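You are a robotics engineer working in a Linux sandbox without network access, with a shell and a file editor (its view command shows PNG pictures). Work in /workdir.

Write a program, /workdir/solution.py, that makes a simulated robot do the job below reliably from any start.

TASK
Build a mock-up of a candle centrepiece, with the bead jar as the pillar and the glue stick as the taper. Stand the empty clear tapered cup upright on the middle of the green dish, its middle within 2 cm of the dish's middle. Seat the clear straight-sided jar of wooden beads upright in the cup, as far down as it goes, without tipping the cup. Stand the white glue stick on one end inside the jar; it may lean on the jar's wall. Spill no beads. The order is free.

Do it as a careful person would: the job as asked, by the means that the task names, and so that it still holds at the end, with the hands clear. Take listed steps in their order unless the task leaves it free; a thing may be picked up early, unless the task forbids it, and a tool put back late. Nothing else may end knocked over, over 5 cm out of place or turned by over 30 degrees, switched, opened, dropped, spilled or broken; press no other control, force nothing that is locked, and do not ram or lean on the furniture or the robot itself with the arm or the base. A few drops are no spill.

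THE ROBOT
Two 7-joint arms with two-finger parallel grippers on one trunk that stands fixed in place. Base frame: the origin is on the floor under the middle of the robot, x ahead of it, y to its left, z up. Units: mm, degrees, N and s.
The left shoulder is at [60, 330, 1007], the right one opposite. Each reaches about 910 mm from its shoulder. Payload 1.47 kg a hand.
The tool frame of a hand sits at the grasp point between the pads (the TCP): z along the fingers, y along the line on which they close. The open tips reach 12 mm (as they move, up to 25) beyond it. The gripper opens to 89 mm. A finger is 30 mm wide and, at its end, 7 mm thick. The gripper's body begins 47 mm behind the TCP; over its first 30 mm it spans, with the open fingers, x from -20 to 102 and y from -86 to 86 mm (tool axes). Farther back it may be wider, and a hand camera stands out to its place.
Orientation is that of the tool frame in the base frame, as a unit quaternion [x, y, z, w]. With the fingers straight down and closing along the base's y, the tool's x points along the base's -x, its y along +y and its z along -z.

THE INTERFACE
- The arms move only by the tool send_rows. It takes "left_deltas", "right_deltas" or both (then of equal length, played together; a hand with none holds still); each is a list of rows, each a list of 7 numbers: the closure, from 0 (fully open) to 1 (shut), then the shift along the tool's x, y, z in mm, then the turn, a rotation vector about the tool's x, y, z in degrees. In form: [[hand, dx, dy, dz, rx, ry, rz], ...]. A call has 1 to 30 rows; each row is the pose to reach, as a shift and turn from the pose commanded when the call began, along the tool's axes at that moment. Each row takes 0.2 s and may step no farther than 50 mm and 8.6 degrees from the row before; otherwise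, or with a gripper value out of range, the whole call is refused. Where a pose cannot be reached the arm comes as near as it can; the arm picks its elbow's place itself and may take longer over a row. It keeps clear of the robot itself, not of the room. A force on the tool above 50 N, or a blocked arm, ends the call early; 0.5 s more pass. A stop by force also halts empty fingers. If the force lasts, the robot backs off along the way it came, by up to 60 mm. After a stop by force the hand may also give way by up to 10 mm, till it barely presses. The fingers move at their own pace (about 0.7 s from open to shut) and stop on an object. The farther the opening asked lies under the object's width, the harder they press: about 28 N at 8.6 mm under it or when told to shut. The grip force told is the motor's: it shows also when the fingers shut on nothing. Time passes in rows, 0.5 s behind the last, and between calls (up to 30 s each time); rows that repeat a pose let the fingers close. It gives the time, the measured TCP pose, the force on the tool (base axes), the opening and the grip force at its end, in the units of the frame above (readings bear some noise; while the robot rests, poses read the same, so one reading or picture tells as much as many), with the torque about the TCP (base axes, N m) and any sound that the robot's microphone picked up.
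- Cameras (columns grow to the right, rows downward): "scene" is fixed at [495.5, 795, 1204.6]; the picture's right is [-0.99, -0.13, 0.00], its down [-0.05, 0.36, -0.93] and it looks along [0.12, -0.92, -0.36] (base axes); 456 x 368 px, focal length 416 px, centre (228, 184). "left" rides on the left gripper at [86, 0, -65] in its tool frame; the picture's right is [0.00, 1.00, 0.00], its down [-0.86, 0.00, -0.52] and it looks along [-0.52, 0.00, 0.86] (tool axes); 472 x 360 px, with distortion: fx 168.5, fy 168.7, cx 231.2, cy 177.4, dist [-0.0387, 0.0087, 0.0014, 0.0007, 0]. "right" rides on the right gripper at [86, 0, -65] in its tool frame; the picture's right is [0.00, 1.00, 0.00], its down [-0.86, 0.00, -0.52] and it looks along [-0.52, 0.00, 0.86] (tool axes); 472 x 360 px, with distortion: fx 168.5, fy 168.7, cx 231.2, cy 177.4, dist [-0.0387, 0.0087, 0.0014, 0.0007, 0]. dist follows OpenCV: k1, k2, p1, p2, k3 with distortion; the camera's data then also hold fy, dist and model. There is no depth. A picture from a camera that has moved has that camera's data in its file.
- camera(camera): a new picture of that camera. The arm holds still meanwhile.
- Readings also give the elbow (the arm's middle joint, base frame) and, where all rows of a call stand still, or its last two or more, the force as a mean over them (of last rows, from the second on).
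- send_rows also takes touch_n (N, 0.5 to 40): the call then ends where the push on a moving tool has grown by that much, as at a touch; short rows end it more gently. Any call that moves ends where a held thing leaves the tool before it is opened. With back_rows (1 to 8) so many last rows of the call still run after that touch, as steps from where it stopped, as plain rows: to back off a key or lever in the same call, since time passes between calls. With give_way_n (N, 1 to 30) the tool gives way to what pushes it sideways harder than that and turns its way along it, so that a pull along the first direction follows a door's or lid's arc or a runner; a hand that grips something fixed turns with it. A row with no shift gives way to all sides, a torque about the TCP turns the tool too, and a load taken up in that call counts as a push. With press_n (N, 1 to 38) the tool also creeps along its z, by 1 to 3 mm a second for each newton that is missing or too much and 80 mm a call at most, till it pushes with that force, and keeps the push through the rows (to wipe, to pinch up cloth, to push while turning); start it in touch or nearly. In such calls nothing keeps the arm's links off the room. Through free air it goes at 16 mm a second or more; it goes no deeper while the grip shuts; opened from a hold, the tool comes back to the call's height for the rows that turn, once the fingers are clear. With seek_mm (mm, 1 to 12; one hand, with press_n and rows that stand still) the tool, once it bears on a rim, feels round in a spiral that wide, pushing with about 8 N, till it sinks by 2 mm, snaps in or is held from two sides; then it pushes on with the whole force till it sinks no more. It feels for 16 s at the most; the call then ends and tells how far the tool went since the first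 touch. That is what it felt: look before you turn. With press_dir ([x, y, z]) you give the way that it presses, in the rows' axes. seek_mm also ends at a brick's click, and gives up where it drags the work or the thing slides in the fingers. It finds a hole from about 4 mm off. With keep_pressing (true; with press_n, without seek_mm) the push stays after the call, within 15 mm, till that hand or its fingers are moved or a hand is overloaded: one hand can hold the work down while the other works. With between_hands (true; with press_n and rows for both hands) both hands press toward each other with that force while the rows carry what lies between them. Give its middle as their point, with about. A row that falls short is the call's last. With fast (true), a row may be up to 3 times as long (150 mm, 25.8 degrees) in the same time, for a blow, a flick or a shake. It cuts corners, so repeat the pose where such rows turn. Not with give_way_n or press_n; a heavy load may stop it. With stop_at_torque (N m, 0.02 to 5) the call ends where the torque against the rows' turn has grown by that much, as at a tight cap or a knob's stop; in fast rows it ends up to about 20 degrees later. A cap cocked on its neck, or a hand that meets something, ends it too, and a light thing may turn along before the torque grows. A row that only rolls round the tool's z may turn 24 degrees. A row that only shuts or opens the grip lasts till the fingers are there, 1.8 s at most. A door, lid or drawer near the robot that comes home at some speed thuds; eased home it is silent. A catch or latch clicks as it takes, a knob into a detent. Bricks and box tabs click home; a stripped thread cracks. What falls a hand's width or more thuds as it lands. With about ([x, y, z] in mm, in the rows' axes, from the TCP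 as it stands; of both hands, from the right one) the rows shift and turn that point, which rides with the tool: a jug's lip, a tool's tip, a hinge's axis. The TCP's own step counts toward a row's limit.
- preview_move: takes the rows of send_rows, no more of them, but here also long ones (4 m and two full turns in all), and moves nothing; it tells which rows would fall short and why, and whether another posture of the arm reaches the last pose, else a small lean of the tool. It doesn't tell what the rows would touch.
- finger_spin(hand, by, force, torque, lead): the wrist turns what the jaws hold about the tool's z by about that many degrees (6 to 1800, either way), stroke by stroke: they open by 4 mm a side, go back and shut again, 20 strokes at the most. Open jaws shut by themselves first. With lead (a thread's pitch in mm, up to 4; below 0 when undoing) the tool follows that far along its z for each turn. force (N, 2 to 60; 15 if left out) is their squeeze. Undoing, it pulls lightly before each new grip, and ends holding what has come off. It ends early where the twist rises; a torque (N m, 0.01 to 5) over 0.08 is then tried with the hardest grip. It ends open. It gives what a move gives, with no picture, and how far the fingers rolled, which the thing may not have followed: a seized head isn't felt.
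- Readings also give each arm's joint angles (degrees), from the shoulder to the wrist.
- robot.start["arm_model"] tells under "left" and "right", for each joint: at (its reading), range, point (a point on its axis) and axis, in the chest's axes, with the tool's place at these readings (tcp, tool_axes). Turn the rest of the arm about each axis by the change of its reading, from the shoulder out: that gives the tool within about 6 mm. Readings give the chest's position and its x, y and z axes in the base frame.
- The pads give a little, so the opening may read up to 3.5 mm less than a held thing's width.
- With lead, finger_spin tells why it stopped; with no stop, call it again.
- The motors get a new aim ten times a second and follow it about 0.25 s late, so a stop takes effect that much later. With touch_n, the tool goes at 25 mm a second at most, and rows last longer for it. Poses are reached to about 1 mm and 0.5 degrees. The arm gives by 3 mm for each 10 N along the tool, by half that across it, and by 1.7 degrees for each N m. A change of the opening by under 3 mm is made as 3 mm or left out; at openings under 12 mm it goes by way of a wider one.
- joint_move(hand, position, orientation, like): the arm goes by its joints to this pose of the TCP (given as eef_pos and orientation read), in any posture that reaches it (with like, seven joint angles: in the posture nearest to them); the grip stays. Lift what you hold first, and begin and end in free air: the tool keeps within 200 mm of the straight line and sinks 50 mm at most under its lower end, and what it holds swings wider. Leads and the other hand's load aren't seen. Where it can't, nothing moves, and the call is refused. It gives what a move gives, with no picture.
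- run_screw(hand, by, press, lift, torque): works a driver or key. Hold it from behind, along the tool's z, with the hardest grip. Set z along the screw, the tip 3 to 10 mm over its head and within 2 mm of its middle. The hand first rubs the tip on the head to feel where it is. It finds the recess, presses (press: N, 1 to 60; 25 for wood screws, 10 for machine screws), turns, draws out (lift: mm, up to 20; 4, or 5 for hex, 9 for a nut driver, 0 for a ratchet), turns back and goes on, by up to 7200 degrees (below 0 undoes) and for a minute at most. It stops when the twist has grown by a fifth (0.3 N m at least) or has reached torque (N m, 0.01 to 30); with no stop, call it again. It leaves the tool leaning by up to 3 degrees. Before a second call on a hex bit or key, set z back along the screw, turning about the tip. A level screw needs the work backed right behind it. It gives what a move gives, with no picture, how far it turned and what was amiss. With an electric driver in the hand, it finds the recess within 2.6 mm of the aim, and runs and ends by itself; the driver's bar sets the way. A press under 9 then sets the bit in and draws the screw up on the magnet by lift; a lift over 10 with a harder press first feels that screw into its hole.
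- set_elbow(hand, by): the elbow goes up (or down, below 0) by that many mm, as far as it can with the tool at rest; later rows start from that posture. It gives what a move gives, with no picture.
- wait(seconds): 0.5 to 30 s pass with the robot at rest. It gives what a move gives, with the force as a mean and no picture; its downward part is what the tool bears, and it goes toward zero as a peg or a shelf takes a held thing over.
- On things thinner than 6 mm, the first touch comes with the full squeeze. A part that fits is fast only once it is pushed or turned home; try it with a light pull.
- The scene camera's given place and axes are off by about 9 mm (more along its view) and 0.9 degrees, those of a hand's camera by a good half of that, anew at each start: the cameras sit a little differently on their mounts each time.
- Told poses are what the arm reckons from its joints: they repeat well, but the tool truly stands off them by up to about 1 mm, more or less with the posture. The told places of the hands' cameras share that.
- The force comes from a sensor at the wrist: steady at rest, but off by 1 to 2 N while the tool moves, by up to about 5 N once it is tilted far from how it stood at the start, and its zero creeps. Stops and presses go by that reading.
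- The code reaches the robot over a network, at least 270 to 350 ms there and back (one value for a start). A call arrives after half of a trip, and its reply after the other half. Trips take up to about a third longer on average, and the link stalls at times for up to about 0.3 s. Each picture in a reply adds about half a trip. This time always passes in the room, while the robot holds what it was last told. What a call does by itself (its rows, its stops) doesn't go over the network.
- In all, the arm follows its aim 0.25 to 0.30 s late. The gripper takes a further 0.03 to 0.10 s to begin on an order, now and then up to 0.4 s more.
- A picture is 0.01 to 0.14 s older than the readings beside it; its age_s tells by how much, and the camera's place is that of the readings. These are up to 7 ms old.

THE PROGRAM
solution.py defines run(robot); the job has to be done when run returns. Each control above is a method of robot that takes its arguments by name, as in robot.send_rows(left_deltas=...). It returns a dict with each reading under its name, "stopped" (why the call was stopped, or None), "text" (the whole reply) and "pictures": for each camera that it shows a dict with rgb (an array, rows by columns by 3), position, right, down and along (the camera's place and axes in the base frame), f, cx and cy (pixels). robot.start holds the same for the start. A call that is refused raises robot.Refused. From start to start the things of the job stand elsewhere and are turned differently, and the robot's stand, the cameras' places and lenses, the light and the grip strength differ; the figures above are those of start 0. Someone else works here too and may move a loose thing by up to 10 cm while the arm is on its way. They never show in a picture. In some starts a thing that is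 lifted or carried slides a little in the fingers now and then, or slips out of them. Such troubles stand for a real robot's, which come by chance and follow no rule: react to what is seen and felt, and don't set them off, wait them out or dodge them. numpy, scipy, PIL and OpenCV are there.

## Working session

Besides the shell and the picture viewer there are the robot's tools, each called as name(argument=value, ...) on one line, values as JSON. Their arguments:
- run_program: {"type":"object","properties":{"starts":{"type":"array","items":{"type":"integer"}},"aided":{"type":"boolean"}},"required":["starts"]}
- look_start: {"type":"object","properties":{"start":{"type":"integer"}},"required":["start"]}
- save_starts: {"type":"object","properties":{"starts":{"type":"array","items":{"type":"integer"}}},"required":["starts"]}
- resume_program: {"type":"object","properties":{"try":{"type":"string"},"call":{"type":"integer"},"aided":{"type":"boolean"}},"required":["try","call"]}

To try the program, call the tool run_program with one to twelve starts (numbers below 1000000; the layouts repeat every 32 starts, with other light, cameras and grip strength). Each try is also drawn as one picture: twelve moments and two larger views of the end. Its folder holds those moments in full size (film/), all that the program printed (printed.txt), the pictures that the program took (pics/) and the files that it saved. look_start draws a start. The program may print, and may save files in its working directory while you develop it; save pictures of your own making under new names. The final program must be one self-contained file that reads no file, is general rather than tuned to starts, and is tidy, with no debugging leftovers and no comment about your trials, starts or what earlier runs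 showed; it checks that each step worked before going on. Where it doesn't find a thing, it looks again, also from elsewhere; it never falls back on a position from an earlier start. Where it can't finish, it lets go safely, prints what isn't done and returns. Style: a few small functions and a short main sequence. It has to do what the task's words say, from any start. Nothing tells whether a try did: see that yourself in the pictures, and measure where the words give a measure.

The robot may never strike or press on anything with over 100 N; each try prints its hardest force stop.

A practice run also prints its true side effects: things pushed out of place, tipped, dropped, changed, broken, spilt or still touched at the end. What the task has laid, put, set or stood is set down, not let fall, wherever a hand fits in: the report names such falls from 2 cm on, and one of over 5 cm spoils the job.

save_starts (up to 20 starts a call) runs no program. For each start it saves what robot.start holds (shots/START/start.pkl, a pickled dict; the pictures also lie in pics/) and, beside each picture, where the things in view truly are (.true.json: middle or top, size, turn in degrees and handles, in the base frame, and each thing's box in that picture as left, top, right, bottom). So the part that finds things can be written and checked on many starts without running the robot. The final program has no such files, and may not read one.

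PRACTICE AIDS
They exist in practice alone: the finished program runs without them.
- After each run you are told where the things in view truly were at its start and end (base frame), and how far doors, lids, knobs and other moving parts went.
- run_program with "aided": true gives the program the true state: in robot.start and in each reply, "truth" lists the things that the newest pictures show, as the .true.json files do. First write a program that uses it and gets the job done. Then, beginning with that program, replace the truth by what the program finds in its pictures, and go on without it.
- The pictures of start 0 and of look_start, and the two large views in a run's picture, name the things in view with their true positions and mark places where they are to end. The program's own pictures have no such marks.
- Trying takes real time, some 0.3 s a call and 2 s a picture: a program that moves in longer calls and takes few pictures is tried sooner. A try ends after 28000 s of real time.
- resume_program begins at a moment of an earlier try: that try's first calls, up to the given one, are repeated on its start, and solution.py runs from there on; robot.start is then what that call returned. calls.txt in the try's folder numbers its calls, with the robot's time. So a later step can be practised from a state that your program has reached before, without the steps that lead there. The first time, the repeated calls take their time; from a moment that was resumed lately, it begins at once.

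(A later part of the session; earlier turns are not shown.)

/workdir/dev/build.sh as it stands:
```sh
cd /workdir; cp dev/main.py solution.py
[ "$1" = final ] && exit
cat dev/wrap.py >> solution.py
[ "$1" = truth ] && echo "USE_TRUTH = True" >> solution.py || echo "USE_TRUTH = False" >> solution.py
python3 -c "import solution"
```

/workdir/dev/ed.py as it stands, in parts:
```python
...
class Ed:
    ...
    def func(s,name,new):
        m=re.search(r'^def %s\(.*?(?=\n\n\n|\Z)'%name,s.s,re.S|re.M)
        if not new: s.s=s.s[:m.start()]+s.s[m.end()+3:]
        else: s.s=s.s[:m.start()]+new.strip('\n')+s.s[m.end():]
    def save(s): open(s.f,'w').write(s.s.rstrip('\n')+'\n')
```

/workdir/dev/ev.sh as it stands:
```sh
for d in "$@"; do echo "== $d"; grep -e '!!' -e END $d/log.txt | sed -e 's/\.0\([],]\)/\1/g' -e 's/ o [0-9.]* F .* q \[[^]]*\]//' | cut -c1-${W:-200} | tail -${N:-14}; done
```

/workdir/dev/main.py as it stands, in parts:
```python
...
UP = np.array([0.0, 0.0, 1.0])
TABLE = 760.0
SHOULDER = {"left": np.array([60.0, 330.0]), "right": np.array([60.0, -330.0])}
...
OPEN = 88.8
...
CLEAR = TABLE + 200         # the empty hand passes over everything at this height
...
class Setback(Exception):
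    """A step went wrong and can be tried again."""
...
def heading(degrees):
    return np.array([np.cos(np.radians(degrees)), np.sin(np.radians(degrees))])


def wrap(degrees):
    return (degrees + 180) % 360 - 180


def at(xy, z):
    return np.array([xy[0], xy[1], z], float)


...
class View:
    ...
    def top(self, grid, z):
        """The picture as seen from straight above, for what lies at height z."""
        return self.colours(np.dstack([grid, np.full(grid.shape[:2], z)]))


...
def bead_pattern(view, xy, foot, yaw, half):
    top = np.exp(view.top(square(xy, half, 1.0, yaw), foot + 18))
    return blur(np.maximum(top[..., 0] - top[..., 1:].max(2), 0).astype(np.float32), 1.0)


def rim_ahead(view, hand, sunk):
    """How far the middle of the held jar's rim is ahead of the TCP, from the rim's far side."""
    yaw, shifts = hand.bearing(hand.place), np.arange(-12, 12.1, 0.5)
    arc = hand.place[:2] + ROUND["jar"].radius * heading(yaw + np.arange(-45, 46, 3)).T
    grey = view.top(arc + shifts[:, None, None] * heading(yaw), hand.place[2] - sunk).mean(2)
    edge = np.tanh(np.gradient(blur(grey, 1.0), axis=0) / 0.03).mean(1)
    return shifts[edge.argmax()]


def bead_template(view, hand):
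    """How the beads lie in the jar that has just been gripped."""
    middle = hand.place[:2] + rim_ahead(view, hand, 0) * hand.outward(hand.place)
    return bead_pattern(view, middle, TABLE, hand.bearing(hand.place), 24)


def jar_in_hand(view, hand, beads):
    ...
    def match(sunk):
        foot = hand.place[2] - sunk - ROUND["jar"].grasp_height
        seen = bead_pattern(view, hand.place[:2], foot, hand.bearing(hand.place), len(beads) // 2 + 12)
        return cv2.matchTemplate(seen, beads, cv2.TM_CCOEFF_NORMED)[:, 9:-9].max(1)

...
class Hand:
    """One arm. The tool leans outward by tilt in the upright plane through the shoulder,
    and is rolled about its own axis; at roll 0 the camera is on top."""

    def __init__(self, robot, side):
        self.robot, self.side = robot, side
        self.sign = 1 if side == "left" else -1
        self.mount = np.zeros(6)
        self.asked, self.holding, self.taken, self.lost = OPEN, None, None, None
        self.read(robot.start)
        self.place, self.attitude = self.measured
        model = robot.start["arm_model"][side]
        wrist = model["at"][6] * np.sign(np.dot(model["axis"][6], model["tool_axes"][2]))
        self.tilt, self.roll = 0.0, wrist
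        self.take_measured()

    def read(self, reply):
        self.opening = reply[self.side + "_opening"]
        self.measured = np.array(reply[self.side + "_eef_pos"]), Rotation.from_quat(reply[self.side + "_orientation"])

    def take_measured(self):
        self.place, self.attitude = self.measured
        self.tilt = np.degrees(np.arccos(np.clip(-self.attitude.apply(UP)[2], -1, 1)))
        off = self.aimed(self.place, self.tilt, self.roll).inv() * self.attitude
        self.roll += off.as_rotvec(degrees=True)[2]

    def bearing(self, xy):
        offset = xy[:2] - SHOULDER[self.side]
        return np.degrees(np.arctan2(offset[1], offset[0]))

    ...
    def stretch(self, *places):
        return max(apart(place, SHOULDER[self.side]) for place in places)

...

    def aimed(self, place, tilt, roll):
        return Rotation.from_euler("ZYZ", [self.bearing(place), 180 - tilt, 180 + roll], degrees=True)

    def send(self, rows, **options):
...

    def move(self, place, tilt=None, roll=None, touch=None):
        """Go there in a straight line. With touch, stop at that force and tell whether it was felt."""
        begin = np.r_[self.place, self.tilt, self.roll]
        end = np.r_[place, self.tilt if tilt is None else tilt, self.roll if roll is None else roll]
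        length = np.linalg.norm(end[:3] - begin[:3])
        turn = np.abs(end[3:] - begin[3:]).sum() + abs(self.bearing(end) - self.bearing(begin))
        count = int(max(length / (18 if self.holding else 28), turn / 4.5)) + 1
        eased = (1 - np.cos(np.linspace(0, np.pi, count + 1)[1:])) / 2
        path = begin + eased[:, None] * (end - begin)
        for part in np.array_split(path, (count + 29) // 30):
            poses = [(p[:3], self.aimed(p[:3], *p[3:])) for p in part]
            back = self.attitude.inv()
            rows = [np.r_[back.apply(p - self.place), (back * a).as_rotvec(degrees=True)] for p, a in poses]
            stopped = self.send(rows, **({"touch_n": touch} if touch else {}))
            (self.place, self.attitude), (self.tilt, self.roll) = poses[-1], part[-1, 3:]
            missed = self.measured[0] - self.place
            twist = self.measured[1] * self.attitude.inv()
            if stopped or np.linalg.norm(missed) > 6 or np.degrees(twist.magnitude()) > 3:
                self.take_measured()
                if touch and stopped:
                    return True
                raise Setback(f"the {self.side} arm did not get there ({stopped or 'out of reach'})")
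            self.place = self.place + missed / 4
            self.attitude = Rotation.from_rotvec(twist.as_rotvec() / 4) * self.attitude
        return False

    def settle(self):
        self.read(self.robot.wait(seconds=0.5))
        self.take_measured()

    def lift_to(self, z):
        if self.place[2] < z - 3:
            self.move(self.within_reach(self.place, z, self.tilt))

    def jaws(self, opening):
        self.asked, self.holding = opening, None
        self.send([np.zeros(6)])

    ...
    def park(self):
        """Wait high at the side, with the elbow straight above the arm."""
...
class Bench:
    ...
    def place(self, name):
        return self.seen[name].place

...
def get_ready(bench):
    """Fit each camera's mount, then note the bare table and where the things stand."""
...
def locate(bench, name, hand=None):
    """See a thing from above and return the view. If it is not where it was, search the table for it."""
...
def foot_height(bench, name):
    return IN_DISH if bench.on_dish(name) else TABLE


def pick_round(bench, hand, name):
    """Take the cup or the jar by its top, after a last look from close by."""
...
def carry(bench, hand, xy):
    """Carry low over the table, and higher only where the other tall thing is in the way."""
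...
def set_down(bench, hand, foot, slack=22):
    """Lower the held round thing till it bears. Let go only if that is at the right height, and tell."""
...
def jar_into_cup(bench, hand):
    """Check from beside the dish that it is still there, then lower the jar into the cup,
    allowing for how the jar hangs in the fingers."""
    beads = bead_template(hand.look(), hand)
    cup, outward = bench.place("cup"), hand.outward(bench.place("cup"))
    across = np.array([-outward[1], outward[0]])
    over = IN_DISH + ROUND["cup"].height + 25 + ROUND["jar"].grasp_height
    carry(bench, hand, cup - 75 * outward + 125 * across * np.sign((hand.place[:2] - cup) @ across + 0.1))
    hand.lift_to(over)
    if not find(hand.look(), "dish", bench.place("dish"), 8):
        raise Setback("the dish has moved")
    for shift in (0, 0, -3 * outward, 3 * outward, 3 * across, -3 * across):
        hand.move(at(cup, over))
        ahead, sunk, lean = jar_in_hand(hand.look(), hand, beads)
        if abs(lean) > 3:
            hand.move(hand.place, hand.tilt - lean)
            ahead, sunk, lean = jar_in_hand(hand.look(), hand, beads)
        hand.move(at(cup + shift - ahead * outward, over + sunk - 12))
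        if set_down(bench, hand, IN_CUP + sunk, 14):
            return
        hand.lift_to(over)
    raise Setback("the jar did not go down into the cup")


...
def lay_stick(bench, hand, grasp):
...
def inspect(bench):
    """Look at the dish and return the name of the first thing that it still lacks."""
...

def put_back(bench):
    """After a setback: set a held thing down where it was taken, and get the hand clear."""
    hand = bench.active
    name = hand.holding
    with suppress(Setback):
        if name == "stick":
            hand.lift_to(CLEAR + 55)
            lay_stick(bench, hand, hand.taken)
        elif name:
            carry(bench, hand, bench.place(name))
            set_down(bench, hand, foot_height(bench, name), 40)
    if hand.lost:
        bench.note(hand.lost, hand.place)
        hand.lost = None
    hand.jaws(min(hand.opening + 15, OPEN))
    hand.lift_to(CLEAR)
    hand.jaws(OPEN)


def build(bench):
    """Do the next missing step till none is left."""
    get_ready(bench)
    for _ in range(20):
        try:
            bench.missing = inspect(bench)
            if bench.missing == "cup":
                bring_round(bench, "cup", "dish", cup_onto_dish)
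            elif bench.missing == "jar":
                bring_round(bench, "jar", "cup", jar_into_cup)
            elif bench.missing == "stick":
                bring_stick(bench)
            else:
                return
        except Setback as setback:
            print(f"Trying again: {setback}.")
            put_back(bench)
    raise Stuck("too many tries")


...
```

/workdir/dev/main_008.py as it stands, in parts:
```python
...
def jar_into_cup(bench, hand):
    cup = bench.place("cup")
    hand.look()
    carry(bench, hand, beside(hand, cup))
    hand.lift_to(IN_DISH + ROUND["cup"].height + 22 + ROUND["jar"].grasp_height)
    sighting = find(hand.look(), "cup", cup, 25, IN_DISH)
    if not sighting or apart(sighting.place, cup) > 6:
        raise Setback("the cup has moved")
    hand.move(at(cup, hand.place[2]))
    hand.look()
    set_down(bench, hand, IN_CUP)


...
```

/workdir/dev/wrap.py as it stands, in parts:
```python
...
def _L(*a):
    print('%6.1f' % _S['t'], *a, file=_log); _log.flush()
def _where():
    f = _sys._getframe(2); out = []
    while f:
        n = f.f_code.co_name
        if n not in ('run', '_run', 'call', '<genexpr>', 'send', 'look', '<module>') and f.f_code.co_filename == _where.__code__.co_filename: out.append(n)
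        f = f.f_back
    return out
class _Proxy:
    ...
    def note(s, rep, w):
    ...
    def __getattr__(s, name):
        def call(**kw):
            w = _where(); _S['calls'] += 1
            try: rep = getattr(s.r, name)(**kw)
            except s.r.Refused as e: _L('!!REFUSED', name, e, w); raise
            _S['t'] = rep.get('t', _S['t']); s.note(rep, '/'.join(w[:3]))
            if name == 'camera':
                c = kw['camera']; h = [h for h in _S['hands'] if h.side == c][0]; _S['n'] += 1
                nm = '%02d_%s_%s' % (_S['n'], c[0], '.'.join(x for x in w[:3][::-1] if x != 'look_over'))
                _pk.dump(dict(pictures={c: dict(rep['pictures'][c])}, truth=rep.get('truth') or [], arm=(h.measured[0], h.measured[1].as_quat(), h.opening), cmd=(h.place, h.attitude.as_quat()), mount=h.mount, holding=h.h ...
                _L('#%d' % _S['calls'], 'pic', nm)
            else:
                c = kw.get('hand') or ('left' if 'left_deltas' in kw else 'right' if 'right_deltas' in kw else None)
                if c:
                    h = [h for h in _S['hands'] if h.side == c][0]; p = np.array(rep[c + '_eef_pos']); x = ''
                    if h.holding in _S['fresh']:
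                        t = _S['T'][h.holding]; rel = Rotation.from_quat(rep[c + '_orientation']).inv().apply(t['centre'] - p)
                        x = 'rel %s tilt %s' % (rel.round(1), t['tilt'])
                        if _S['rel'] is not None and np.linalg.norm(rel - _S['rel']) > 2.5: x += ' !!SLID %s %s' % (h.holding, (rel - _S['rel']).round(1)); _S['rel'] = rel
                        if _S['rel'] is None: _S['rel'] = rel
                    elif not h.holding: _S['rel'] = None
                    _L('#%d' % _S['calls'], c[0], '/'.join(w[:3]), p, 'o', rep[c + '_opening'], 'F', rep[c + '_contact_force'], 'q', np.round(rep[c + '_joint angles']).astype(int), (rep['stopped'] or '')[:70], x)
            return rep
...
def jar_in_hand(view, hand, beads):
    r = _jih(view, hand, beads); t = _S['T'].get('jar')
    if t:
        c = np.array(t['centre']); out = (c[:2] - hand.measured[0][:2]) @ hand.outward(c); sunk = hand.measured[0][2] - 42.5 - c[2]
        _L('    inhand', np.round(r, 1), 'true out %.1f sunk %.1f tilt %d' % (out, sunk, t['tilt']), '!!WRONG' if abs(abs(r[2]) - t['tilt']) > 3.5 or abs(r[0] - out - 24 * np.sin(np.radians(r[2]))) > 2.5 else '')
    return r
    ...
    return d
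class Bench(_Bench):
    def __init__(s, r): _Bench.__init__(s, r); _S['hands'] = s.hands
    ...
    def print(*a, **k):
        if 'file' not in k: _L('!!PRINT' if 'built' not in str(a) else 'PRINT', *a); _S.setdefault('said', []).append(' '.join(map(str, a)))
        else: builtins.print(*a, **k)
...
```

```bash
cd /workdir && export OMP_NUM_THREADS=1 && python3 - <<'E'
import sys,re; sys.path.insert(0,'dev'); from ed import Ed
e=Ed()
a=e.s.index("    def move(self"); b=e.s.index("    def settle(self")
e.s=e.s[:a]+'''    def glide(self, end, touch):
        """One straight run to end (place, tilt, roll). Return why it fell short, if it did."""
        begin = np.r_[self.place, self.tilt, self.roll]
        length = np.linalg.norm(end[:3] - begin[:3])
        turn = np.abs(end[3:] - begin[3:]).sum() + abs(self.bearing(end) - self.bearing(begin))
        count = int(max(length / (18 if self.holding else 28), turn / 4.5)) + 1
        eased = (1 - np.cos(np.linspace(0, np.pi, count + 1)[1:])) / 2
        path = begin + eased[:, None] * (end - begin)
        for part in np.array_split(path, (count + 29) // 30):
            poses = [(p[:3], self.aimed(p[:3], *p[3:])) for p in part]
            back = self.attitude.inv()
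            rows = [np.r_[back.apply(p - self.place), (back * a).as_rotvec(degrees=True)] for p, a in poses]
            if self.send(rows, **({"touch_n": touch} if touch else {})):
                self.take_measured()
                return "stopped"
            (self.place, self.attitude), (self.tilt, self.roll) = poses[-1], part[-1, 3:]
            missed = self.measured[0] - self.place
            twist = self.measured[1] * self.attitude.inv()
            if np.linalg.norm(missed) > 5 or np.degrees(twist.magnitude()) > 3:
                self.settle()
                return "off course"
            self.place = self.place + missed / 4
            self.attitude = Rotation.from_rotvec(twist.as_rotvec() / 4) * self.attitude
        return None

    def move(self, place, tilt=None, roll=None, touch=None):
        """Go there, making up for a miss. With touch, stop at that force and tell whether it was felt."""
        end = np.r_[place, self.tilt if tilt is None else tilt, self.roll if roll is None else roll]
        for _ in range(5):
            fault = self.glide(end, touch)
            if fault != "off course":
                break
        if fault and not (touch and fault == "stopped"):
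            raise Setback(f"the {self.side} arm did not get there ({fault})")
        return bool(fault)

'''+e.s[b:]
e.func('put_back','''
def clear_hand(bench):
    """Set down what the hand still holds, where it was taken if that can be done, and open the hand up high."""
    hand = bench.active
    for _ in range(3):
        with suppress(Setback):
            if hand.holding == "stick":
                hand.lift_to(CLEAR + 55)
                lay_stick(bench, hand, hand.taken)
            elif hand.holding:
                carry(bench, hand, bench.place(hand.holding))
                set_down(bench, hand, foot_height(bench, hand.holding), 40)
    if hand.holding:
        hand.move(at(hand.place, TABLE + 25), touch=4)
    if hand.lost:
        bench.note(hand.lost, hand.place)
        hand.lost = None
    if hand.asked < OPEN:
        hand.jaws(min(hand.opening + 15, OPEN))
        hand.lift_to(CLEAR)
        hand.jaws(OPEN)
''')
e.rep('''            bench.missing = inspect(bench)
''','''            clear_hand(bench)
            bench.missing = inspect(bench)
''')
e.rep('''            print(f"Trying again: {setback}.")
            put_back(bench)
''','''            print(f"Trying again: {setback}.")
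''')
e.rep("        put_back(bench)\n        bench.active.park()","        clear_hand(bench)\n        bench.active.park()")
e.save()
s=open('dev/wrap.py').read()
s=s.replace("'<genexpr>', 'send',","'<genexpr>', 'glide', 'send',")
s=s.replace("class Bench(_Bench):","""_glide = Hand.glide
def _g(self, end, touch):
    r = _glide(self, end, touch)
    if r == 'off course': _L('!!OFF', (self.measured[0] - end[:3]).round(1), end.round(0))
    return r
_g.__name__ = 'glide'; _g.__code__ = _g.__code__.replace(co_name='glide'); Hand.glide = _g
class Bench(_Bench):""")
open('dev/wrap.py','w').write(s)
E
bash dev/build.sh dev; grep -A14 "cup on dish.*WRONG" runs/014_start30/log.txt | grep -v "pic " | cut -c1-130 | tail -5;  grep -e inhand -e set_down/jar runs/014_start30/log.txt | cut -c1-130; F=$(grep -B1 -h "cup on dish.*WRONG" runs/014_start30/log.txt | grep pic | awk '{print "runs/014_start30/"$4".pkl"}'); echo $F; python3 dev/evf.py cup 'runs/01[04]_*'
```

```text
 135.7     find jar w140: ([867.4, -117.2], 0, 0.99) err [-0.6 -0.2]
 137.8 #70 r move/look_over/pick_round [ 824.  -128.7  890.5] o 88.8 F [-0.2, 0.3, 0.9] q [ 10  47   5  83 -15   5  12]  
 137.8     find jar w110: ([866.0, -117.6], 0, 0.98) err [-2.  -0.6]
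 142.3 #73 r move/pick_round/bring_round [ 865.7 -117.3  845. ] o 88.8 F [0.0, 0.1, 0.7] q [ 11  61   6  64 -14  10  10]  
 144.3 #74 r jaws/grip/pick_round [ 865.8 -117.7  845.4] o 66.4 F [0.1, -0.1, 1.0] q [ 10  61   6  64 -14  10  10]  
 191.7     inhand [-1.   4.  -1.3] true out -0.4 sunk 1.2 tilt 0 
 197.4 #102 l move/set_down/jar_into_cup [682.  263.8 886.2] o 65.9 F [0.3, -0.2, 0.3] q [  6  21   1 128   2 -14  -2] stopped in 
 198.9 #103 l jaws/set_down/jar_into_cup [681.2 264.4 886.5] o 88.3 F [0.0, -0.2, -0.1] q [  5  21   1 128   2 -14  -2]  
 200.3 #104 l move/set_down/jar_into_cup [639.1 268.4 928.1] o 88.3 F [-0.1, -0.1, 0.1] q [  6   9   1 137   3 -11  -2]  
runs/014_start30/19_l_build.inspect.pkl
absent bring_round.locate            n 13 | false max 0.28 (10s12/19) 
absent bring_round.pick_round        n 57 | false max 0.33 (10s15/14) 
absent build.get_ready               n 48 | false max 0.34 (14s21/01) 
absent locate.follow                 n127 | false max 0.42 (14s25/34) 
bring_round.locate d45               n 10 true min 0.61 (10s11/08) p10 0.90 med 0.96 err [0.4 0.6] sd [1.1 1. ] max 3.0 | false max 0.45 (10s13/08) 
bring_round.pick_round d45           n 35 true min 0.29 (14s31/21) p10 0.70 med 0.96 err [0.3 0.3] sd [0.8 0.9] max 2.2 | false max 0.61 (14s22/13) BEATEN 1
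build.bring_round.jar_into_cup       n 34 true min 0.04 (14s26/21) p10 0.28 med 0.61 err [ 0.2 -0.9] sd [1.4 2.6] max 6.0 | false max 0.60 (14s30/31) BEATEN 8
build.get_ready d45                  n  1 true min 0.80 (14s31/01) p10 0.80 med 0.80 err [-4.7  3.1] sd [0. 0.] max 5.7 | false max 0.34 (14s31/01) 
build.inspect                        n 51 true min 0.49 (14s28/41) p10 0.60 med 0.75 err [-0.1  0.3] sd [1.2 0.8] max 5.1 | false max 0.65 (14s30/26) 
locate.follow d45                    n101 true min 0.38 (14s27/52) p10 0.42 med 0.60 err [ 1.2 -0.2] sd [2.9 1.7] max 6.0 | false max 0.73 (14s14/30) BEATEN 47
survey                               n 85 true min 0.23 (14s14/10) p10 0.31 med 0.64 err [-0.9 -0. ] sd [2.3 2.9] max 10.8 | false max 0.44 (14s21/02) BEATEN 7
```

run_program(starts=[27,27,59], aided=true)

```text
start 27: the program ran to its end; ended at 315 s after 185 calls; force stops 0; side effects: none; picture: runs/017_start27/film.png
truly, at the start (base frame, mm): rinsing cup middle [626.0, 21.0, 805.0], turned 55.0 degrees; green dish middle [626.0, 317.0, 773.0], turned -80.0 degrees; bead jar middle [623.0, -364.0, 803.0], turned -90.0 degrees; glue stick middle [580.0, -200.0, 765.0], turned 0.0 degrees
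truly, at the end (base frame, mm): rinsing cup middle [627.0, 317.0, 809.0], turned 81.0 degrees; green dish middle [626.0, 317.0, 773.0], turned -80.0 degrees; bead jar middle [627.0, 317.0, 842.0], turned -26.0 degrees; glue stick middle [611.0, 318.0, 858.0], turned 3.0 degrees
The centrepiece is built.

start 59: the program ran to its end; ended at 298 s after 162 calls; force stops 0; side effects: water cup tipped; dish green was pushed out of place; picture: runs/017_start59/film.png
truly, at the start (base frame, mm): rinsing cup middle [626.0, 21.0, 805.0], turned 55.0 degrees; green dish middle [626.0, 317.0, 773.0], turned -80.0 degrees; bead jar middle [623.0, -364.0, 803.0], turned -90.0 degrees; glue stick middle [580.0, -200.0, 765.0], turned 0.0 degrees
truly, at the end (base frame, mm): rinsing cup middle [92.0, 1038.0, 38.0], turned -118.0 degrees; bead jar middle [625.0, 1.0, 803.0], turned -54.0 degrees; glue stick middle [580.0, -200.0, 765.0], turned 0.0 degrees
truly, parts that move: glue gun switch slides from 0 (shut) to 10 (open) mm: 0 at the start, 0 to 0 on the way, 0 at the end
Stopping: the dish was not found. Not in place: jar, stick.
```

```bash
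cd /workdir && W=170 N=20 bash dev/ev.sh runs/017_* | grep -v END
```

```text
== runs/017_start27
 212.8     find stick w140: ([576.6, -207.7], 93, 0.98) err [-3.4 -7.7] !!WRONG
== runs/017_start59
 174.8 !!OFF [0.2 4.1 0. ] [636. 314. 952.  45.   0.]
 177.6 !!MOVED cup [626, 315, 809] -> [633, 312, 811] tilt 3 yaw 82.0 80.0 move/set_down/jar_into_cup
 181.6 !!OFF [0.9 1.6 0.9] [626. 315. 964.  45.  -0.]
 183.7 !!OFF [  0.9 -47.   21.2] [626. 315. 964.  45.  -0.]
 184.7 !!MOVED cup [634, 313, 809] -> [624, 331, 810] tilt 1 yaw 81.0 69.0 move/jar_into_cup/bring_round
 184.7 #89 l move/jar_into_cup/bring_round [620.2 323.6 959.2] stopped in row 1 (left hand): the arm was blocked; the commanded pose  rel [-29.3   3.9  29.3] tilt 3 !!SLI
 184.7 !!PRINT Trying again: the left arm did not get there (stopped).
 186.2 !!MOVED cup [624, 331, 810] -> [626, 328, 809] tilt 0 yaw 69.0 49.0 move/lift_to/carry
 186.2 #90 l move/lift_to/carry [619.2 324.6 947.4]  rel [-32.   -2.9  29.4] tilt 2 !!SLID jar [-2.8 -6.9  0.1]
 187.6 !!MOVED cup [626, 328, 809] -> [661, 795, 190] tilt 41 yaw 49.0 128.0 settle/move/lift_to
 187.6 !!MOVED dish [626, 318, 773] -> [707, 500, 802] tilt 97 yaw -80.0 -3.0 settle/move/lift_to
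 187.6 !!OFF [-7.7 35.8 -1.4] [620. 324. 963.  46.  -3.]
 189.7 !!MOVED cup [661, 795, 190] -> [187, 1137, 38] tilt 85 yaw 128.0 65.0 move/lift_to/carry
 189.7 !!MOVED dish [707, 500, 802] -> [792, 691, 13] tilt 0 yaw -3.0 113.0 move/lift_to/carry
 189.7 #92 l move/lift_to/carry [623.  273.9 954.5]  rel [-30.7   1.   28. ] tilt 2 !!SLID jar [ 1.3  3.9 -1.4]
 191.0 !!MOVED cup [187, 1137, 38] -> [105, 1056, 38] tilt 85 yaw 65.0 -87.0 settle/move/lift_to
 191.0 !!OFF [  2.6 -50.2  -8.5] [620. 324. 963.  46.  -3.]
 192.8 !!MOVED cup [105, 1056, 38] -> [92, 1038, 38] tilt 85 yaw -87.0 -118.0 move/lift_to/carry
 293.0 !!PRINT Stopping: the dish was not found. Not in place: jar, stick.
```

```bash
cd /workdir && awk '$1>158 && $1<200' runs/017_start59/log.txt | grep -v -e "pic " -e MOVED | cut -c1-190; echo; grep -A22 -m1 "grip/pick_round.*66" <(grep ' l ' runs/017_start27/log.txt) | grep -v "pic " | head -12 | cut -c1-150; grep -n -e 8[0-9] runs/017_start59/calls.txt | tail -22 | head -14
```

```text
 158.7 #70 l jaws/grip/pick_round [626.9   3.6 845. ] o 66.5 F [0.8, 2.7, -1.6] q [ 36  32 -12 120 -23 -17  24]  
 160.7 #72 l move/lift_to/carry [626.9   2.8 893.5] o 66.5 F [1.3, 1.9, -2.6] q [ 31  24  -6 120 -26 -10  24]  rel [-29.    0.3  31.1] tilt 0
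 164.0 #73 l move/carry/jar_into_cup [548.3 192.  892.4] o 66.5 F [0.9, 3.1, -2.1] q [ 42   4 -29 153 -10 -22   9]  rel [-29.4   0.6  30.6] tilt 0
 166.0 #74 l move/lift_to/jar_into_cup [548.3 192.1 963.4] o 66.5 F [0.5, 2.8, -2.1] q [ 13  -9   8 150  26  -6 -21]  rel [-29.4   0.7  30.6] tilt 0
 166.0     find dish w8: ([624.9, 319.2], 0, 0.81) err [-1.1  2.2]
 169.2 #76 l move/jar_into_cup/bring_round [627.1 318.3 962.9] o 66.0 F [1.7, 5.7, -1.4] q [ -3   2   5 139   4  -5  -3]  rel [-32.5   1.   33.9] tilt 3 !!SLID jar [-3.5  0.7  2.8]
 169.2     inhand [-9.5  0.   0. ] true out 0.3 sunk 7.4 tilt 5 !!WRONG
 170.8 #78 l move/jar_into_cup/bring_round [635.9 331.7 953.5] o 66.0 F [1.5, 17.4, 1.1] q [  3   4  -3 137   0  -7   0]  rel [-35.7  -0.2  35.7] tilt 5 !!SLID jar [-3.3 -1.2  1.8]
 172.1 !!OFF [ 0.1 -4.4 -0.2] [636. 314. 952.  45.   0.]
 173.3 #80 l move/jar_into_cup/bring_round [635.8 320.6 952.1] o 66.0 F [1.0, 4.4, -1.0] q [  0   5   1 137   1  -7  -1]  rel [-35.2   0.5  35.6] tilt 5
 174.8 !!OFF [0.2 4.1 0. ] [636. 314. 952.  45.   0.]
 175.8 #82 l move/jar_into_cup/bring_round [635.7 310.1 952. ] o 66.0 F [0.4, 0.8, -1.8] q [  4   5  -2 137   0  -7   1]  rel [-35.1   1.   35.6] tilt 5
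 177.6 #83 l move/set_down/jar_into_cup [635.9 309.  942.7] o 66.0 F [0.0, 2.8, -0.9] q [  5   6  -3 138   0  -9   1] stopped in row 2 (left hand): the force on the tool changed by as much r
 178.9 #84 l move/lift_to/jar_into_cup [636.1 310.6 965.2] o 66.0 F [1.3, 2.3, -1.8] q [  7   3  -5 137  -1  -5   1]  rel [-34.3   0.5  36.7] tilt 7
 180.3 #85 l move/jar_into_cup/bring_round [626.3 319.9 963.8] o 66.0 F [0.7, 5.7, -1.7] q [  4   2  -3 139   2  -6  -2]  rel [-34.2   0.8  36.2] tilt 7
 181.6 !!OFF [0.9 1.6 0.9] [626. 315. 964.  45.  -0.]
 182.7 #87 l move/jar_into_cup/bring_round [626.9 285.9 966.8] o 66.0 F [1.0, -31.0, -0.2] q [  8   2  -4 139  -4  -6   4]  rel [-34.2  -1.   36.2] tilt 8
 183.7 !!OFF [  0.9 -47.   21.2] [626. 315. 964.  45.  -0.]
 184.7 #89 l move/jar_into_cup/bring_round [620.2 323.6 959.2] o 66.5 F [-0.7, 13.6, -1.4] q [ -3   1   8 140  17  -8 -12] stopped in row 1 (left hand): the arm was blocked; the commanded po
 184.7 !!PRINT Trying again: the left arm did not get there (stopped).
 186.2 #90 l move/lift_to/carry [619.2 324.6 947.4] o 66.5 F [2.8, 10.1, -7.7] q [  9   2  -7 141   8  -8  -8]  rel [-32.   -2.9  29.4] tilt 2 !!SLID jar [-2.8 -6.9  0.1]
 187.6 !!OFF [-7.7 35.8 -1.4] [620. 324. 963.  46.  -3.]
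 189.7 #92 l move/lift_to/carry [623.  273.9 954.5] o 66.0 F [-0.1, 3.3, -1.8] q [ 40   3 -34 139  -1  -7   4]  rel [-30.7   1.   28. ] tilt 2 !!SLID jar [ 1.3  3.9 -1.4]
 191.0 !!OFF [  2.6 -50.2  -8.5] [620. 324. 963.  46.  -3.]
 192.8 #94 l move/lift_to/carry [620.1 323.9 962. ] o 66.0 F [0.6, 3.5, -1.7] q [ 25   1 -23 141   7  -8  -3]  rel [-31.    0.5  28.4] tilt 2
 197.3 #95 l move/carry/clear_hand [626.9   3.7 962.5] o 66.0 F [0.8, 2.3, -2.2] q [ 33  16  -2 120   8  -3  -4]  rel [-30.6   0.9  28.2] tilt 2

 181.6 #114 l jaws/grip/pick_round [621.1   1.2 845.6] o 66.0 F [0.8, -0.5, -0.4] q [ 37  31 -12 120 -23 -18  24]  
 183.5 #116 l move/lift_to/carry [620.8   1.3 893.7] o 66.0 F [0.9, -0.4, -1.7] q [ 31  24  -5 121 -26 -10  24]  rel [-29.9   0.2  30.5] tilt 1
 186.8 #117 l move/carry/jar_into_cup [549.3 194.3 892.5] o 66.0 F [0.8, -0.7, -1.3] q [ 44   4 -31 153  -9 -22   8]  rel [-30.4  -0.1  31.2] tilt 0
 188.5 #118 l move/lift_to/jar_into_cup [548.7 194.4 963.2] o 66.0 F [0.8, -0.6, -1.5] q [  9  -8  14 148  39  -6 -32]  rel [-30.3   0.1  30.8] tilt 0
 193.3 #123 l move/jar_into_cup/bring_round [626.6 318.3 964.3] o 66.0 F [0.5, -1.3, -1.2] q [-24   2  23 139 -11  -5   9]  rel [-29.7   0.2  31.5] ti
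 195.9 #127 l move/jar_into_cup/bring_round [626.1 318.3 953.9] o 66.0 F [1.0, -1.3, -1.3] q [-18   3  17 139 -14  -7  12]  rel [-29.7  -0.   30.9] ti
 199.9 #128 l move/set_down/jar_into_cup [626.3 317.3 885.7] o 66.0 F [0.9, -1.2, 0.1] q [ 20  14 -24 140 -20 -20  20] stopped in row 5 (left hand): t
 201.4 #129 l jaws/set_down/jar_into_cup [626.3 317.4 885.7] o 88.4 F [0.7, -1.1, -0.3] q [ 20  14 -23 140 -20 -20  20]  
 203.8 #130 l move/set_down/jar_into_cup [583.6 319.1 928.4] o 88.9 F [0.7, -1.1, -0.7] q [ 32   0 -30 149   2 -14  -2]  
 205.9 #131 l move/look_over/follow [581.1 319.  959.7] o 88.4 F [0.8, -1.1, -0.6] q [ -1  -6   7 147  22  -7 -18]  
 212.8 #136 l move/look_over/follow [ 595.1 -218.4  930.7] o 88.4 F [1.2, 0.1, -1.2] q [ 51  38  -5  90  14   7 -10]  
 215.4 #138 l move/lift_to/park [ 595.5 -217.9  960.7] o 88.9 F [1.0, 0.5, -1.1] q [52 36 -7 89 13 10 -9]  
34:34 88.8 s send_rows
35:35 89.2 s camera
80:80 173.3 s send_rows
81:81 174.8 s wait
82:82 175.8 s send_rows
83:83 177.6 s send_rows
84:84 178.9 s send_rows
85:85 180.3 s send_rows
86:86 181.6 s wait
87:87 182.7 s send_rows
88:88 183.7 s wait
89:89 184.7 s send_rows
90:90 186.2 s send_rows
91:91 187.6 s wait
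```

```bash
cd /workdir && cp dev/main.py solution.py; cat >> solution.py <<'E'


SW = [0]
def _bearing(self, xy):
    o = xy[:2] - SHOULDER[self.side]
    return np.degrees(np.arctan2(o[1], o[0])) + SW[0]
Hand.bearing = _bearing
def build(bench):
    hand = bench.hands[0]; robot = hand.robot
    get_ready(bench)
    for _ in range(4):
        try:
            clear_hand(bench); locate(bench, "jar", hand); pick_round(bench, hand, "jar"); hand.lift_to(975); break
        except Setback as s: print(s)
    for sw in (-20, -35, 20, 0):
        hand.move(np.array([700., 200, 975]))
        while SW[0] != sw:
            SW[0] += 5 * np.sign(sw - SW[0]); hand.move(hand.place)
        for x in (560, 590, 610, 630, 650, 680):
            row = []
            for y, z, t in ((200, 963, 45), (270, 963, 45), (320, 963, 45), (320, 963, 38), (320, 950, 45), (380, 963, 45)):
                goal = np.array([x, y, z, t, 0], float); e = f = 0
                hand.glide(goal, None)
                for k in range(2):
                    r = robot.wait(seconds=0.5) if k else robot.send_rows(left_deltas=[[1 - hand.asked / OPEN, 0, 0, 0, 0, 0, 0]] * 4)
                    e = max(e, np.linalg.norm(np.array(r['left_eef_pos']) - goal[:3])); f = max(f, abs(r['left_contact_force'][1]))
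                q = r['left_joint angles']
                row.append('%4.1f/%2.0f(%3d,%3d,%3d,%3d)' % (e, f, q[1], q[2], q[4], q[5]))
            print('SW', sw, x, ' '.join(row))
E
cat dev/wrap.py >> solution.py
```

```text
(no output)
```

run_program(starts=[26], aided=true)

```text
start 26: the program ran to its end; ended at 463 s after 271 calls; force stops 0; side effects: none; picture: runs/018_start26/film.png
truly, at the start (base frame, mm): rinsing cup middle [722.0, -56.0, 805.0], turned 116.0 degrees; green dish middle [689.0, 198.0, 773.0], turned -27.0 degrees; bead jar middle [601.0, 52.0, 803.0], turned 166.0 degrees; glue stick middle [630.0, -150.0, 765.0], turned 0.0 degrees
truly, at the end (base frame, mm): rinsing cup middle [722.0, -56.0, 805.0], turned 116.0 degrees; green dish middle [689.0, 198.0, 773.0], turned -27.0 degrees; bead jar middle [680.0, 381.0, 803.0], turned 171.0 degrees; glue stick middle [630.0, -150.0, 765.0], turned 0.0 degrees
Stopping: the jar slipped out of the fingers. Not in place: cup, jar, stick.
```

```bash
cd /workdir && grep -h -e 'PRINT' -e CRASH -e Error runs/018_*/log.txt | cut -c16-
```

```text
the jar slipped out of the fingers
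SW -20 560  0.4/ 2( 21,110,  3,  0)  0.6/ 2( 22,115,  0,  0)  0.7/ 2( 23,115,  0,  0)  0.6/ 2( 18,123,  2, 10)  0.7/ 2( 22,112,  4, -2)  0.3/ 2( 22,116,  3,  0)
SW -20 590  0.8/ 2( 19, 96,  5,  0)  0.6/ 2( 20,102,  4,  0)  0.4/ 2( 20,104,  3,  0)  0.1/ 2( 14,109,  6, 10)  0.9/ 2( 20, 99,  8, -2)  0.5/ 2( 20,103,  6,  0)
SW -20 610  0.4/ 2( 18, 87,  7,  1)  0.4/ 2( 19, 93,  6,  0)  0.6/ 2( 19, 94,  5,  0)  0.7/ 2( 12, 96, 10, 11)  0.6/ 2( 19, 90, 10, -1)  0.6/ 2( 18, 94,  9,  0)
SW -20 630  0.4/ 2( 19, 77,  8,  2)  0.4/ 2( 19, 83,  8,  1)  0.4/ 2( 18, 84,  8,  1)  0.4/ 2( 12, 81, 12, 11)  1.1/ 2( 19, 81, 11,  0)  0.7/ 2( 18, 84, 11,  1)
SW -20 650  0.8/ 2( 19, 68,  8,  3)  0.2/ 2( 19, 74,  9,  2)  0.8/ 2( 19, 75,  9,  2)  0.7/ 2( 14, 67,  8, 12)  0.1/ 2( 20, 72,  9,  0)  0.7/ 2( 19, 74,  9,  1)
SW -20 680  0.6/ 2( 22, 57,  4,  4)  0.3/ 2( 21, 61,  6,  3)  0.3/ 2( 21, 62,  6,  3)  0.6/ 1( 17, 52,  7, 14)  0.6/ 2( 21, 59, 10,  2)  0.9/ 2( 20, 60, 12,  3)
SW -35 560  0.6/ 2( 30,102,  7, 11)  0.7/ 2( 31,105,  5, 11)  0.4/ 2( 32,106,  3, 11)  0.6/ 1( 24,110,  6, 19)  0.7/ 2( 31,103,  7,  9)  0.4/ 2( 31,106,  5, 11)
SW -35 590  0.6/ 2( 28, 93,  9, 11)  0.7/ 2( 29, 97,  8, 11)  0.6/ 2( 29, 98,  7, 11)  0.4/ 1( 21, 99,  9, 20)  0.4/ 2( 29, 95,  9,  9)  0.4/ 2( 29, 97,  8, 11)
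SW -35 610  0.6/ 2( 28, 87, 10, 12)  0.3/ 2( 28, 90,  9, 12)  0.2/ 2( 29, 91,  9, 11)  0.5/ 1( 21, 90,  8, 20)  0.2/ 2( 29, 89,  8,  9)  0.4/ 2( 28, 91, 11, 12)
SW -35 630  0.9/ 2( 29, 80,  8, 13)  0.4/ 2( 29, 84,  8, 13)  0.4/ 2( 28, 85,  8, 12)  0.6/ 1( 21, 81, 10, 20)  0.8/ 2( 28, 82, 10, 11)  0.4/ 2( 28, 84, 10, 12)
SW -35 650  0.6/ 2( 29, 75,  7, 13)  0.3/ 2( 29, 78,  8, 13)  0.4/ 2( 28, 79, 10, 13)  0.6/ 1( 22, 72,  9, 22)  0.7/ 2( 29, 76, 10, 12)  0.5/ 2( 28, 78, 11, 13)
Stopping: the jar slipped out of the fingers. Not in place: cup, jar, stick.
```

```bash
cd /workdir && cp dev/main.py dev/main_017.py && python3 - <<'E'
import sys,re; sys.path.insert(0,'dev'); from ed import Ed
e=Ed()
e.rep('''    """One arm. The tool leans outward by tilt in the upright plane through the shoulder,
    and is rolled about its own axis; at roll 0 the camera is on top."""''',
'''    """One arm. The tool leans outward by tilt in the upright plane through the shoulder,
    is swung aside from that plane, and is rolled about its own axis; at roll 0 the camera is on top."""''')
e.rep("self.tilt, self.roll = 0.0, wrist","self.tilt, self.roll, self.swing = 0.0, wrist, 0.0")
e.rep("off = self.aimed(self.place, self.tilt, self.roll).inv()","off = self.aimed(self.place, self.tilt, self.roll, self.swing).inv()")
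e.rep('''    def aimed(self, place, tilt, roll):
        return Rotation.from_euler("ZYZ", [self.bearing(place), 180 - tilt, 180 + roll], degrees=True)
''','''    def swing_at(self, xy):
        """A loaded arm shakes when it is folded in one upright plane, so the jar is brought in from aside."""
        return -25 * self.sign * np.clip((740 - self.stretch(xy)) / 100, 0, 1) if self.holding == "jar" else 0

    def yaw(self):
        return self.bearing(self.place) + self.swing

    def aimed(self, place, tilt, roll, swing=0):
        return Rotation.from_euler("ZYZ", [self.bearing(place) + swing, 180 - tilt, 180 + roll], degrees=True)
''')
e.rep("to end (place, tilt, roll).","to end (place, tilt, roll, swing).")
e.rep("begin = np.r_[self.place, self.tilt, self.roll]","begin = np.r_[self.place, self.tilt, self.roll, self.swing]")
e.rep('''                self.take_measured()
                return "stopped"
            (self.place, self.attitude), (self.tilt, self.roll) = poses[-1], part[-1, 3:]''','''                self.take_measured()
                return "stopped"
            (self.place, self.attitude), (self.tilt, self.roll, self.swing) = poses[-1], part[-1, 3:]''')
e.rep("self.roll if roll is None else roll]","self.roll if roll is None else roll, self.swing_at(place)]")
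e.rep("yaw, shifts = hand.bearing(hand.place), ","yaw, shifts = hand.yaw(), ")
e.rep('''rim_ahead(view, hand, 0) * hand.outward(hand.place)
    return bead_pattern(view, middle, TABLE, hand.bearing(hand.place), 24)''','''rim_ahead(view, hand, 0) * heading(hand.yaw())
    return bead_pattern(view, middle, TABLE, hand.yaw(), 24)''')
e.rep("foot, hand.bearing(hand.place), len(beads)","foot, hand.yaw(), len(beads)")
e.rep('''    cup, outward = bench.place("cup"), hand.outward(bench.place("cup"))
''','''    cup = bench.place("cup")
    outward = heading(hand.bearing(cup) + hand.swing_at(cup))
''')
e.rep('''        self.tilt = np.degrees(np.arccos(np.clip(-self.attitude.apply(UP)[2], -1, 1)))
''','''        x, y, z = self.attitude.apply(UP)
        self.tilt = np.degrees(np.arctan2(np.hypot(x, y), -z))
        self.swing = wrap(np.degrees(np.arctan2(y, x)) - self.bearing(self.place)) if self.tilt > 30 else 0
''')
e.save()
s=open('dev/wrap.py').read()
s=s.replace("@ hand.outward(c);","@ heading(hand.yaw());")
s=s.replace("x = ''\n","x = '!!FORCE ' if np.hypot(*rep[c + '_contact_force'][:2]) > 7 else ''\n").replace("x = 'rel %s","x += 'rel %s")
open('dev/wrap.py','w').write(s)
E
cp dev/main.py solution.py; cat >> solution.py <<'E'


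def build(bench):
    hand = bench.hands[0]; robot = hand.robot
    get_ready(bench)
    def go(p):
        hand.move(p); e = np.linalg.norm(hand.measured[0] - p)
        r = robot.send_rows(left_deltas=[[1 - hand.asked / OPEN, 0, 0, 0, 0, 0, 0]] * 3); q = r['left_joint angles']
        return '%3.1f/%1.0f(%3d,%3d,%3d,%3d)' % (max(e, np.linalg.norm(np.array(r['left_eef_pos']) - p)), abs(r['left_contact_force'][1]), q[1], q[2], q[4], q[5])
    for x, y in [(626, 317), (605, 356), (580, 394), (650, 300), (590, 300), (675, 314), (615, 260), (626, 330)]:
      for _ in range(3):
        try:
            clear_hand(bench); hand.park(); locate(bench, "jar", hand); pick_round(bench, hand, "jar")
            cup = np.array([x, y], float); outward = heading(hand.bearing(cup) + hand.swing_at(cup)); across = np.array([-outward[1], outward[0]])
            carry(bench, hand, cup - 75 * outward - 125 * across)
            row = [go(at(hand.place, 964)), go(at(cup, 964))]
            hand.move(hand.place, 38); row.append(go(at(cup, 964))); hand.move(hand.place, 45)
            row += [go(at(cup, 950)), go(at(cup, 925))]
            print('AT', x, y, *row); break
        except Setback as s: print(s)
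E
cat dev/wrap.py >> solution.py
```

```text
(no output)
```

run_program(starts=[26], aided=true)

```text
start 26: the program ran to its end; ended at 503 s after 246 calls; force stops 0; side effects: none; picture: runs/019_start26/film.png
truly, at the start (base frame, mm): rinsing cup middle [722.0, -56.0, 805.0], turned 116.0 degrees; green dish middle [689.0, 198.0, 773.0], turned -27.0 degrees; bead jar middle [601.0, 52.0, 803.0], turned 166.0 degrees; glue stick middle [630.0, -150.0, 765.0], turned 0.0 degrees
truly, at the end (base frame, mm): rinsing cup middle [722.0, -56.0, 805.0], turned 116.0 degrees; green dish middle [689.0, 198.0, 773.0], turned -27.0 degrees; bead jar middle [603.0, 48.0, 803.0], turned -26.0 degrees; glue stick middle [630.0, -150.0, 765.0], turned 0.0 degrees
The centrepiece is built.
```

```bash
cd /workdir && grep -h -e '!!' -e CRASH -e Error runs/019_*/log.txt | cut -c8-170
```

```text
!!PRINT AT 626 317 1.1/2( 46,106,-62, 14) 0.6/2( 42, 85,-58, 14) 0.5/2( 42, 88,-52, 25) 1.1/2( 40, 81,-59, 10) 0.3/2( 38, 74,-62,  5)
#51 l move/carry/clear_hand [600.5  52.4 925.2] o 67.3 F [-0.9, 2.2, -1.9] q [-47  45  71 122 -64  11  12]  rel [-30.7  -0.7  30.4] tilt 2 !!SLID jar [-2.2 -0.7 -1
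#74 l move/go/build [604.7 356.1 950.3] o 66.2 F [-0.4, 2.3, -1.4] q [-96  43  86 134 -66  13  14]  rel [-31.9  -0.4  33.6] tilt 4 !!SLID jar [-2.8 -0.5  2.7]
!!PRINT AT 605 356 1.2/2( 52,109,-65, 19) 0.8/2( 44, 89,-63, 15) 0.3/2( 45, 92,-57, 27) 0.5/2( 43, 86,-65, 12) 0.4/2( 42, 79,-71,  8)
#78 l move/carry/clear_hand [598.7  53.8 925.5] o 65.9 F [-0.9, 2.4, -1.9] q [-49  49  74 121 -70  14  15]  rel [-34.3   0.1  35.7] tilt 5 !!SLID jar [-2.5  0.5  2
!!PRINT AT 580 394 0.3/2( 52,113,-59, 17) 0.8/2( 40, 93,-56, 11) 0.5/1( 40, 96,-51, 22) 0.7/2( 37, 89,-58,  7) 0.7/2( 34, 81,-60,  2)
!!PRINT AT 650 300 0.8/2( 39,104,-50,  9) 0.9/2( 37, 79,-45, 11) 0.9/1( 37, 81,-42, 21) 0.5/2( 37, 76,-46,  8) 0.5/1( 36, 69,-48,  4)
!!PRINT AT 590 300 0.8/2( 44,118,-43, 10) 0.7/2( 33, 93,-37,  6) 0.6/2( 31, 96,-31, 16) 0.6/2( 30, 90,-34,  3) 0.7/2( 29, 81,-34, -2)
!!PRINT AT 675 314 0.8/2( 43, 97,-61, 13) 0.5/2( 46, 78,-58, 17) 0.4/1( 45, 81,-53, 28) 1.0/1( 46, 76,-60, 15) 0.8/2( 45, 70,-64, 11)
#203 l move/go/build [615.9 260.8 964.2] o 65.9 F [-1.6, 1.4, -1.9] q [-84  38  86 132 -50  11   3]  rel [-35.5  -0.4  35.5] tilt 5 !!SLID jar [-4.1 -0.6  4.4]
!!PRINT AT 615 260 1.1/2( 45,109,-55, 12) 1.2/2( 38, 85,-50, 10) 0.7/1( 38, 88,-46, 21) 0.5/2( 36, 82,-51,  7) 0.4/2( 34, 74,-53,  2)
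!!PRINT AT 626 330 0.8/2( 43,108,-55, 12) 0.5/1( 39, 84,-52, 11) 0.7/1( 39, 87,-48, 22) 0.3/2( 37, 81,-53,  8) 0.5/2( 36, 73,-55,  3)
#240 l move/carry/clear_hand [602.4  50.3 925. ] o 65.9 F [-1.1, 1.7, -1.5] q [-45  41  68 122 -56   8   7]  rel [-36.3  -0.2  37.2] tilt 5 !!SLID jar [-6.9 -0.5  
```

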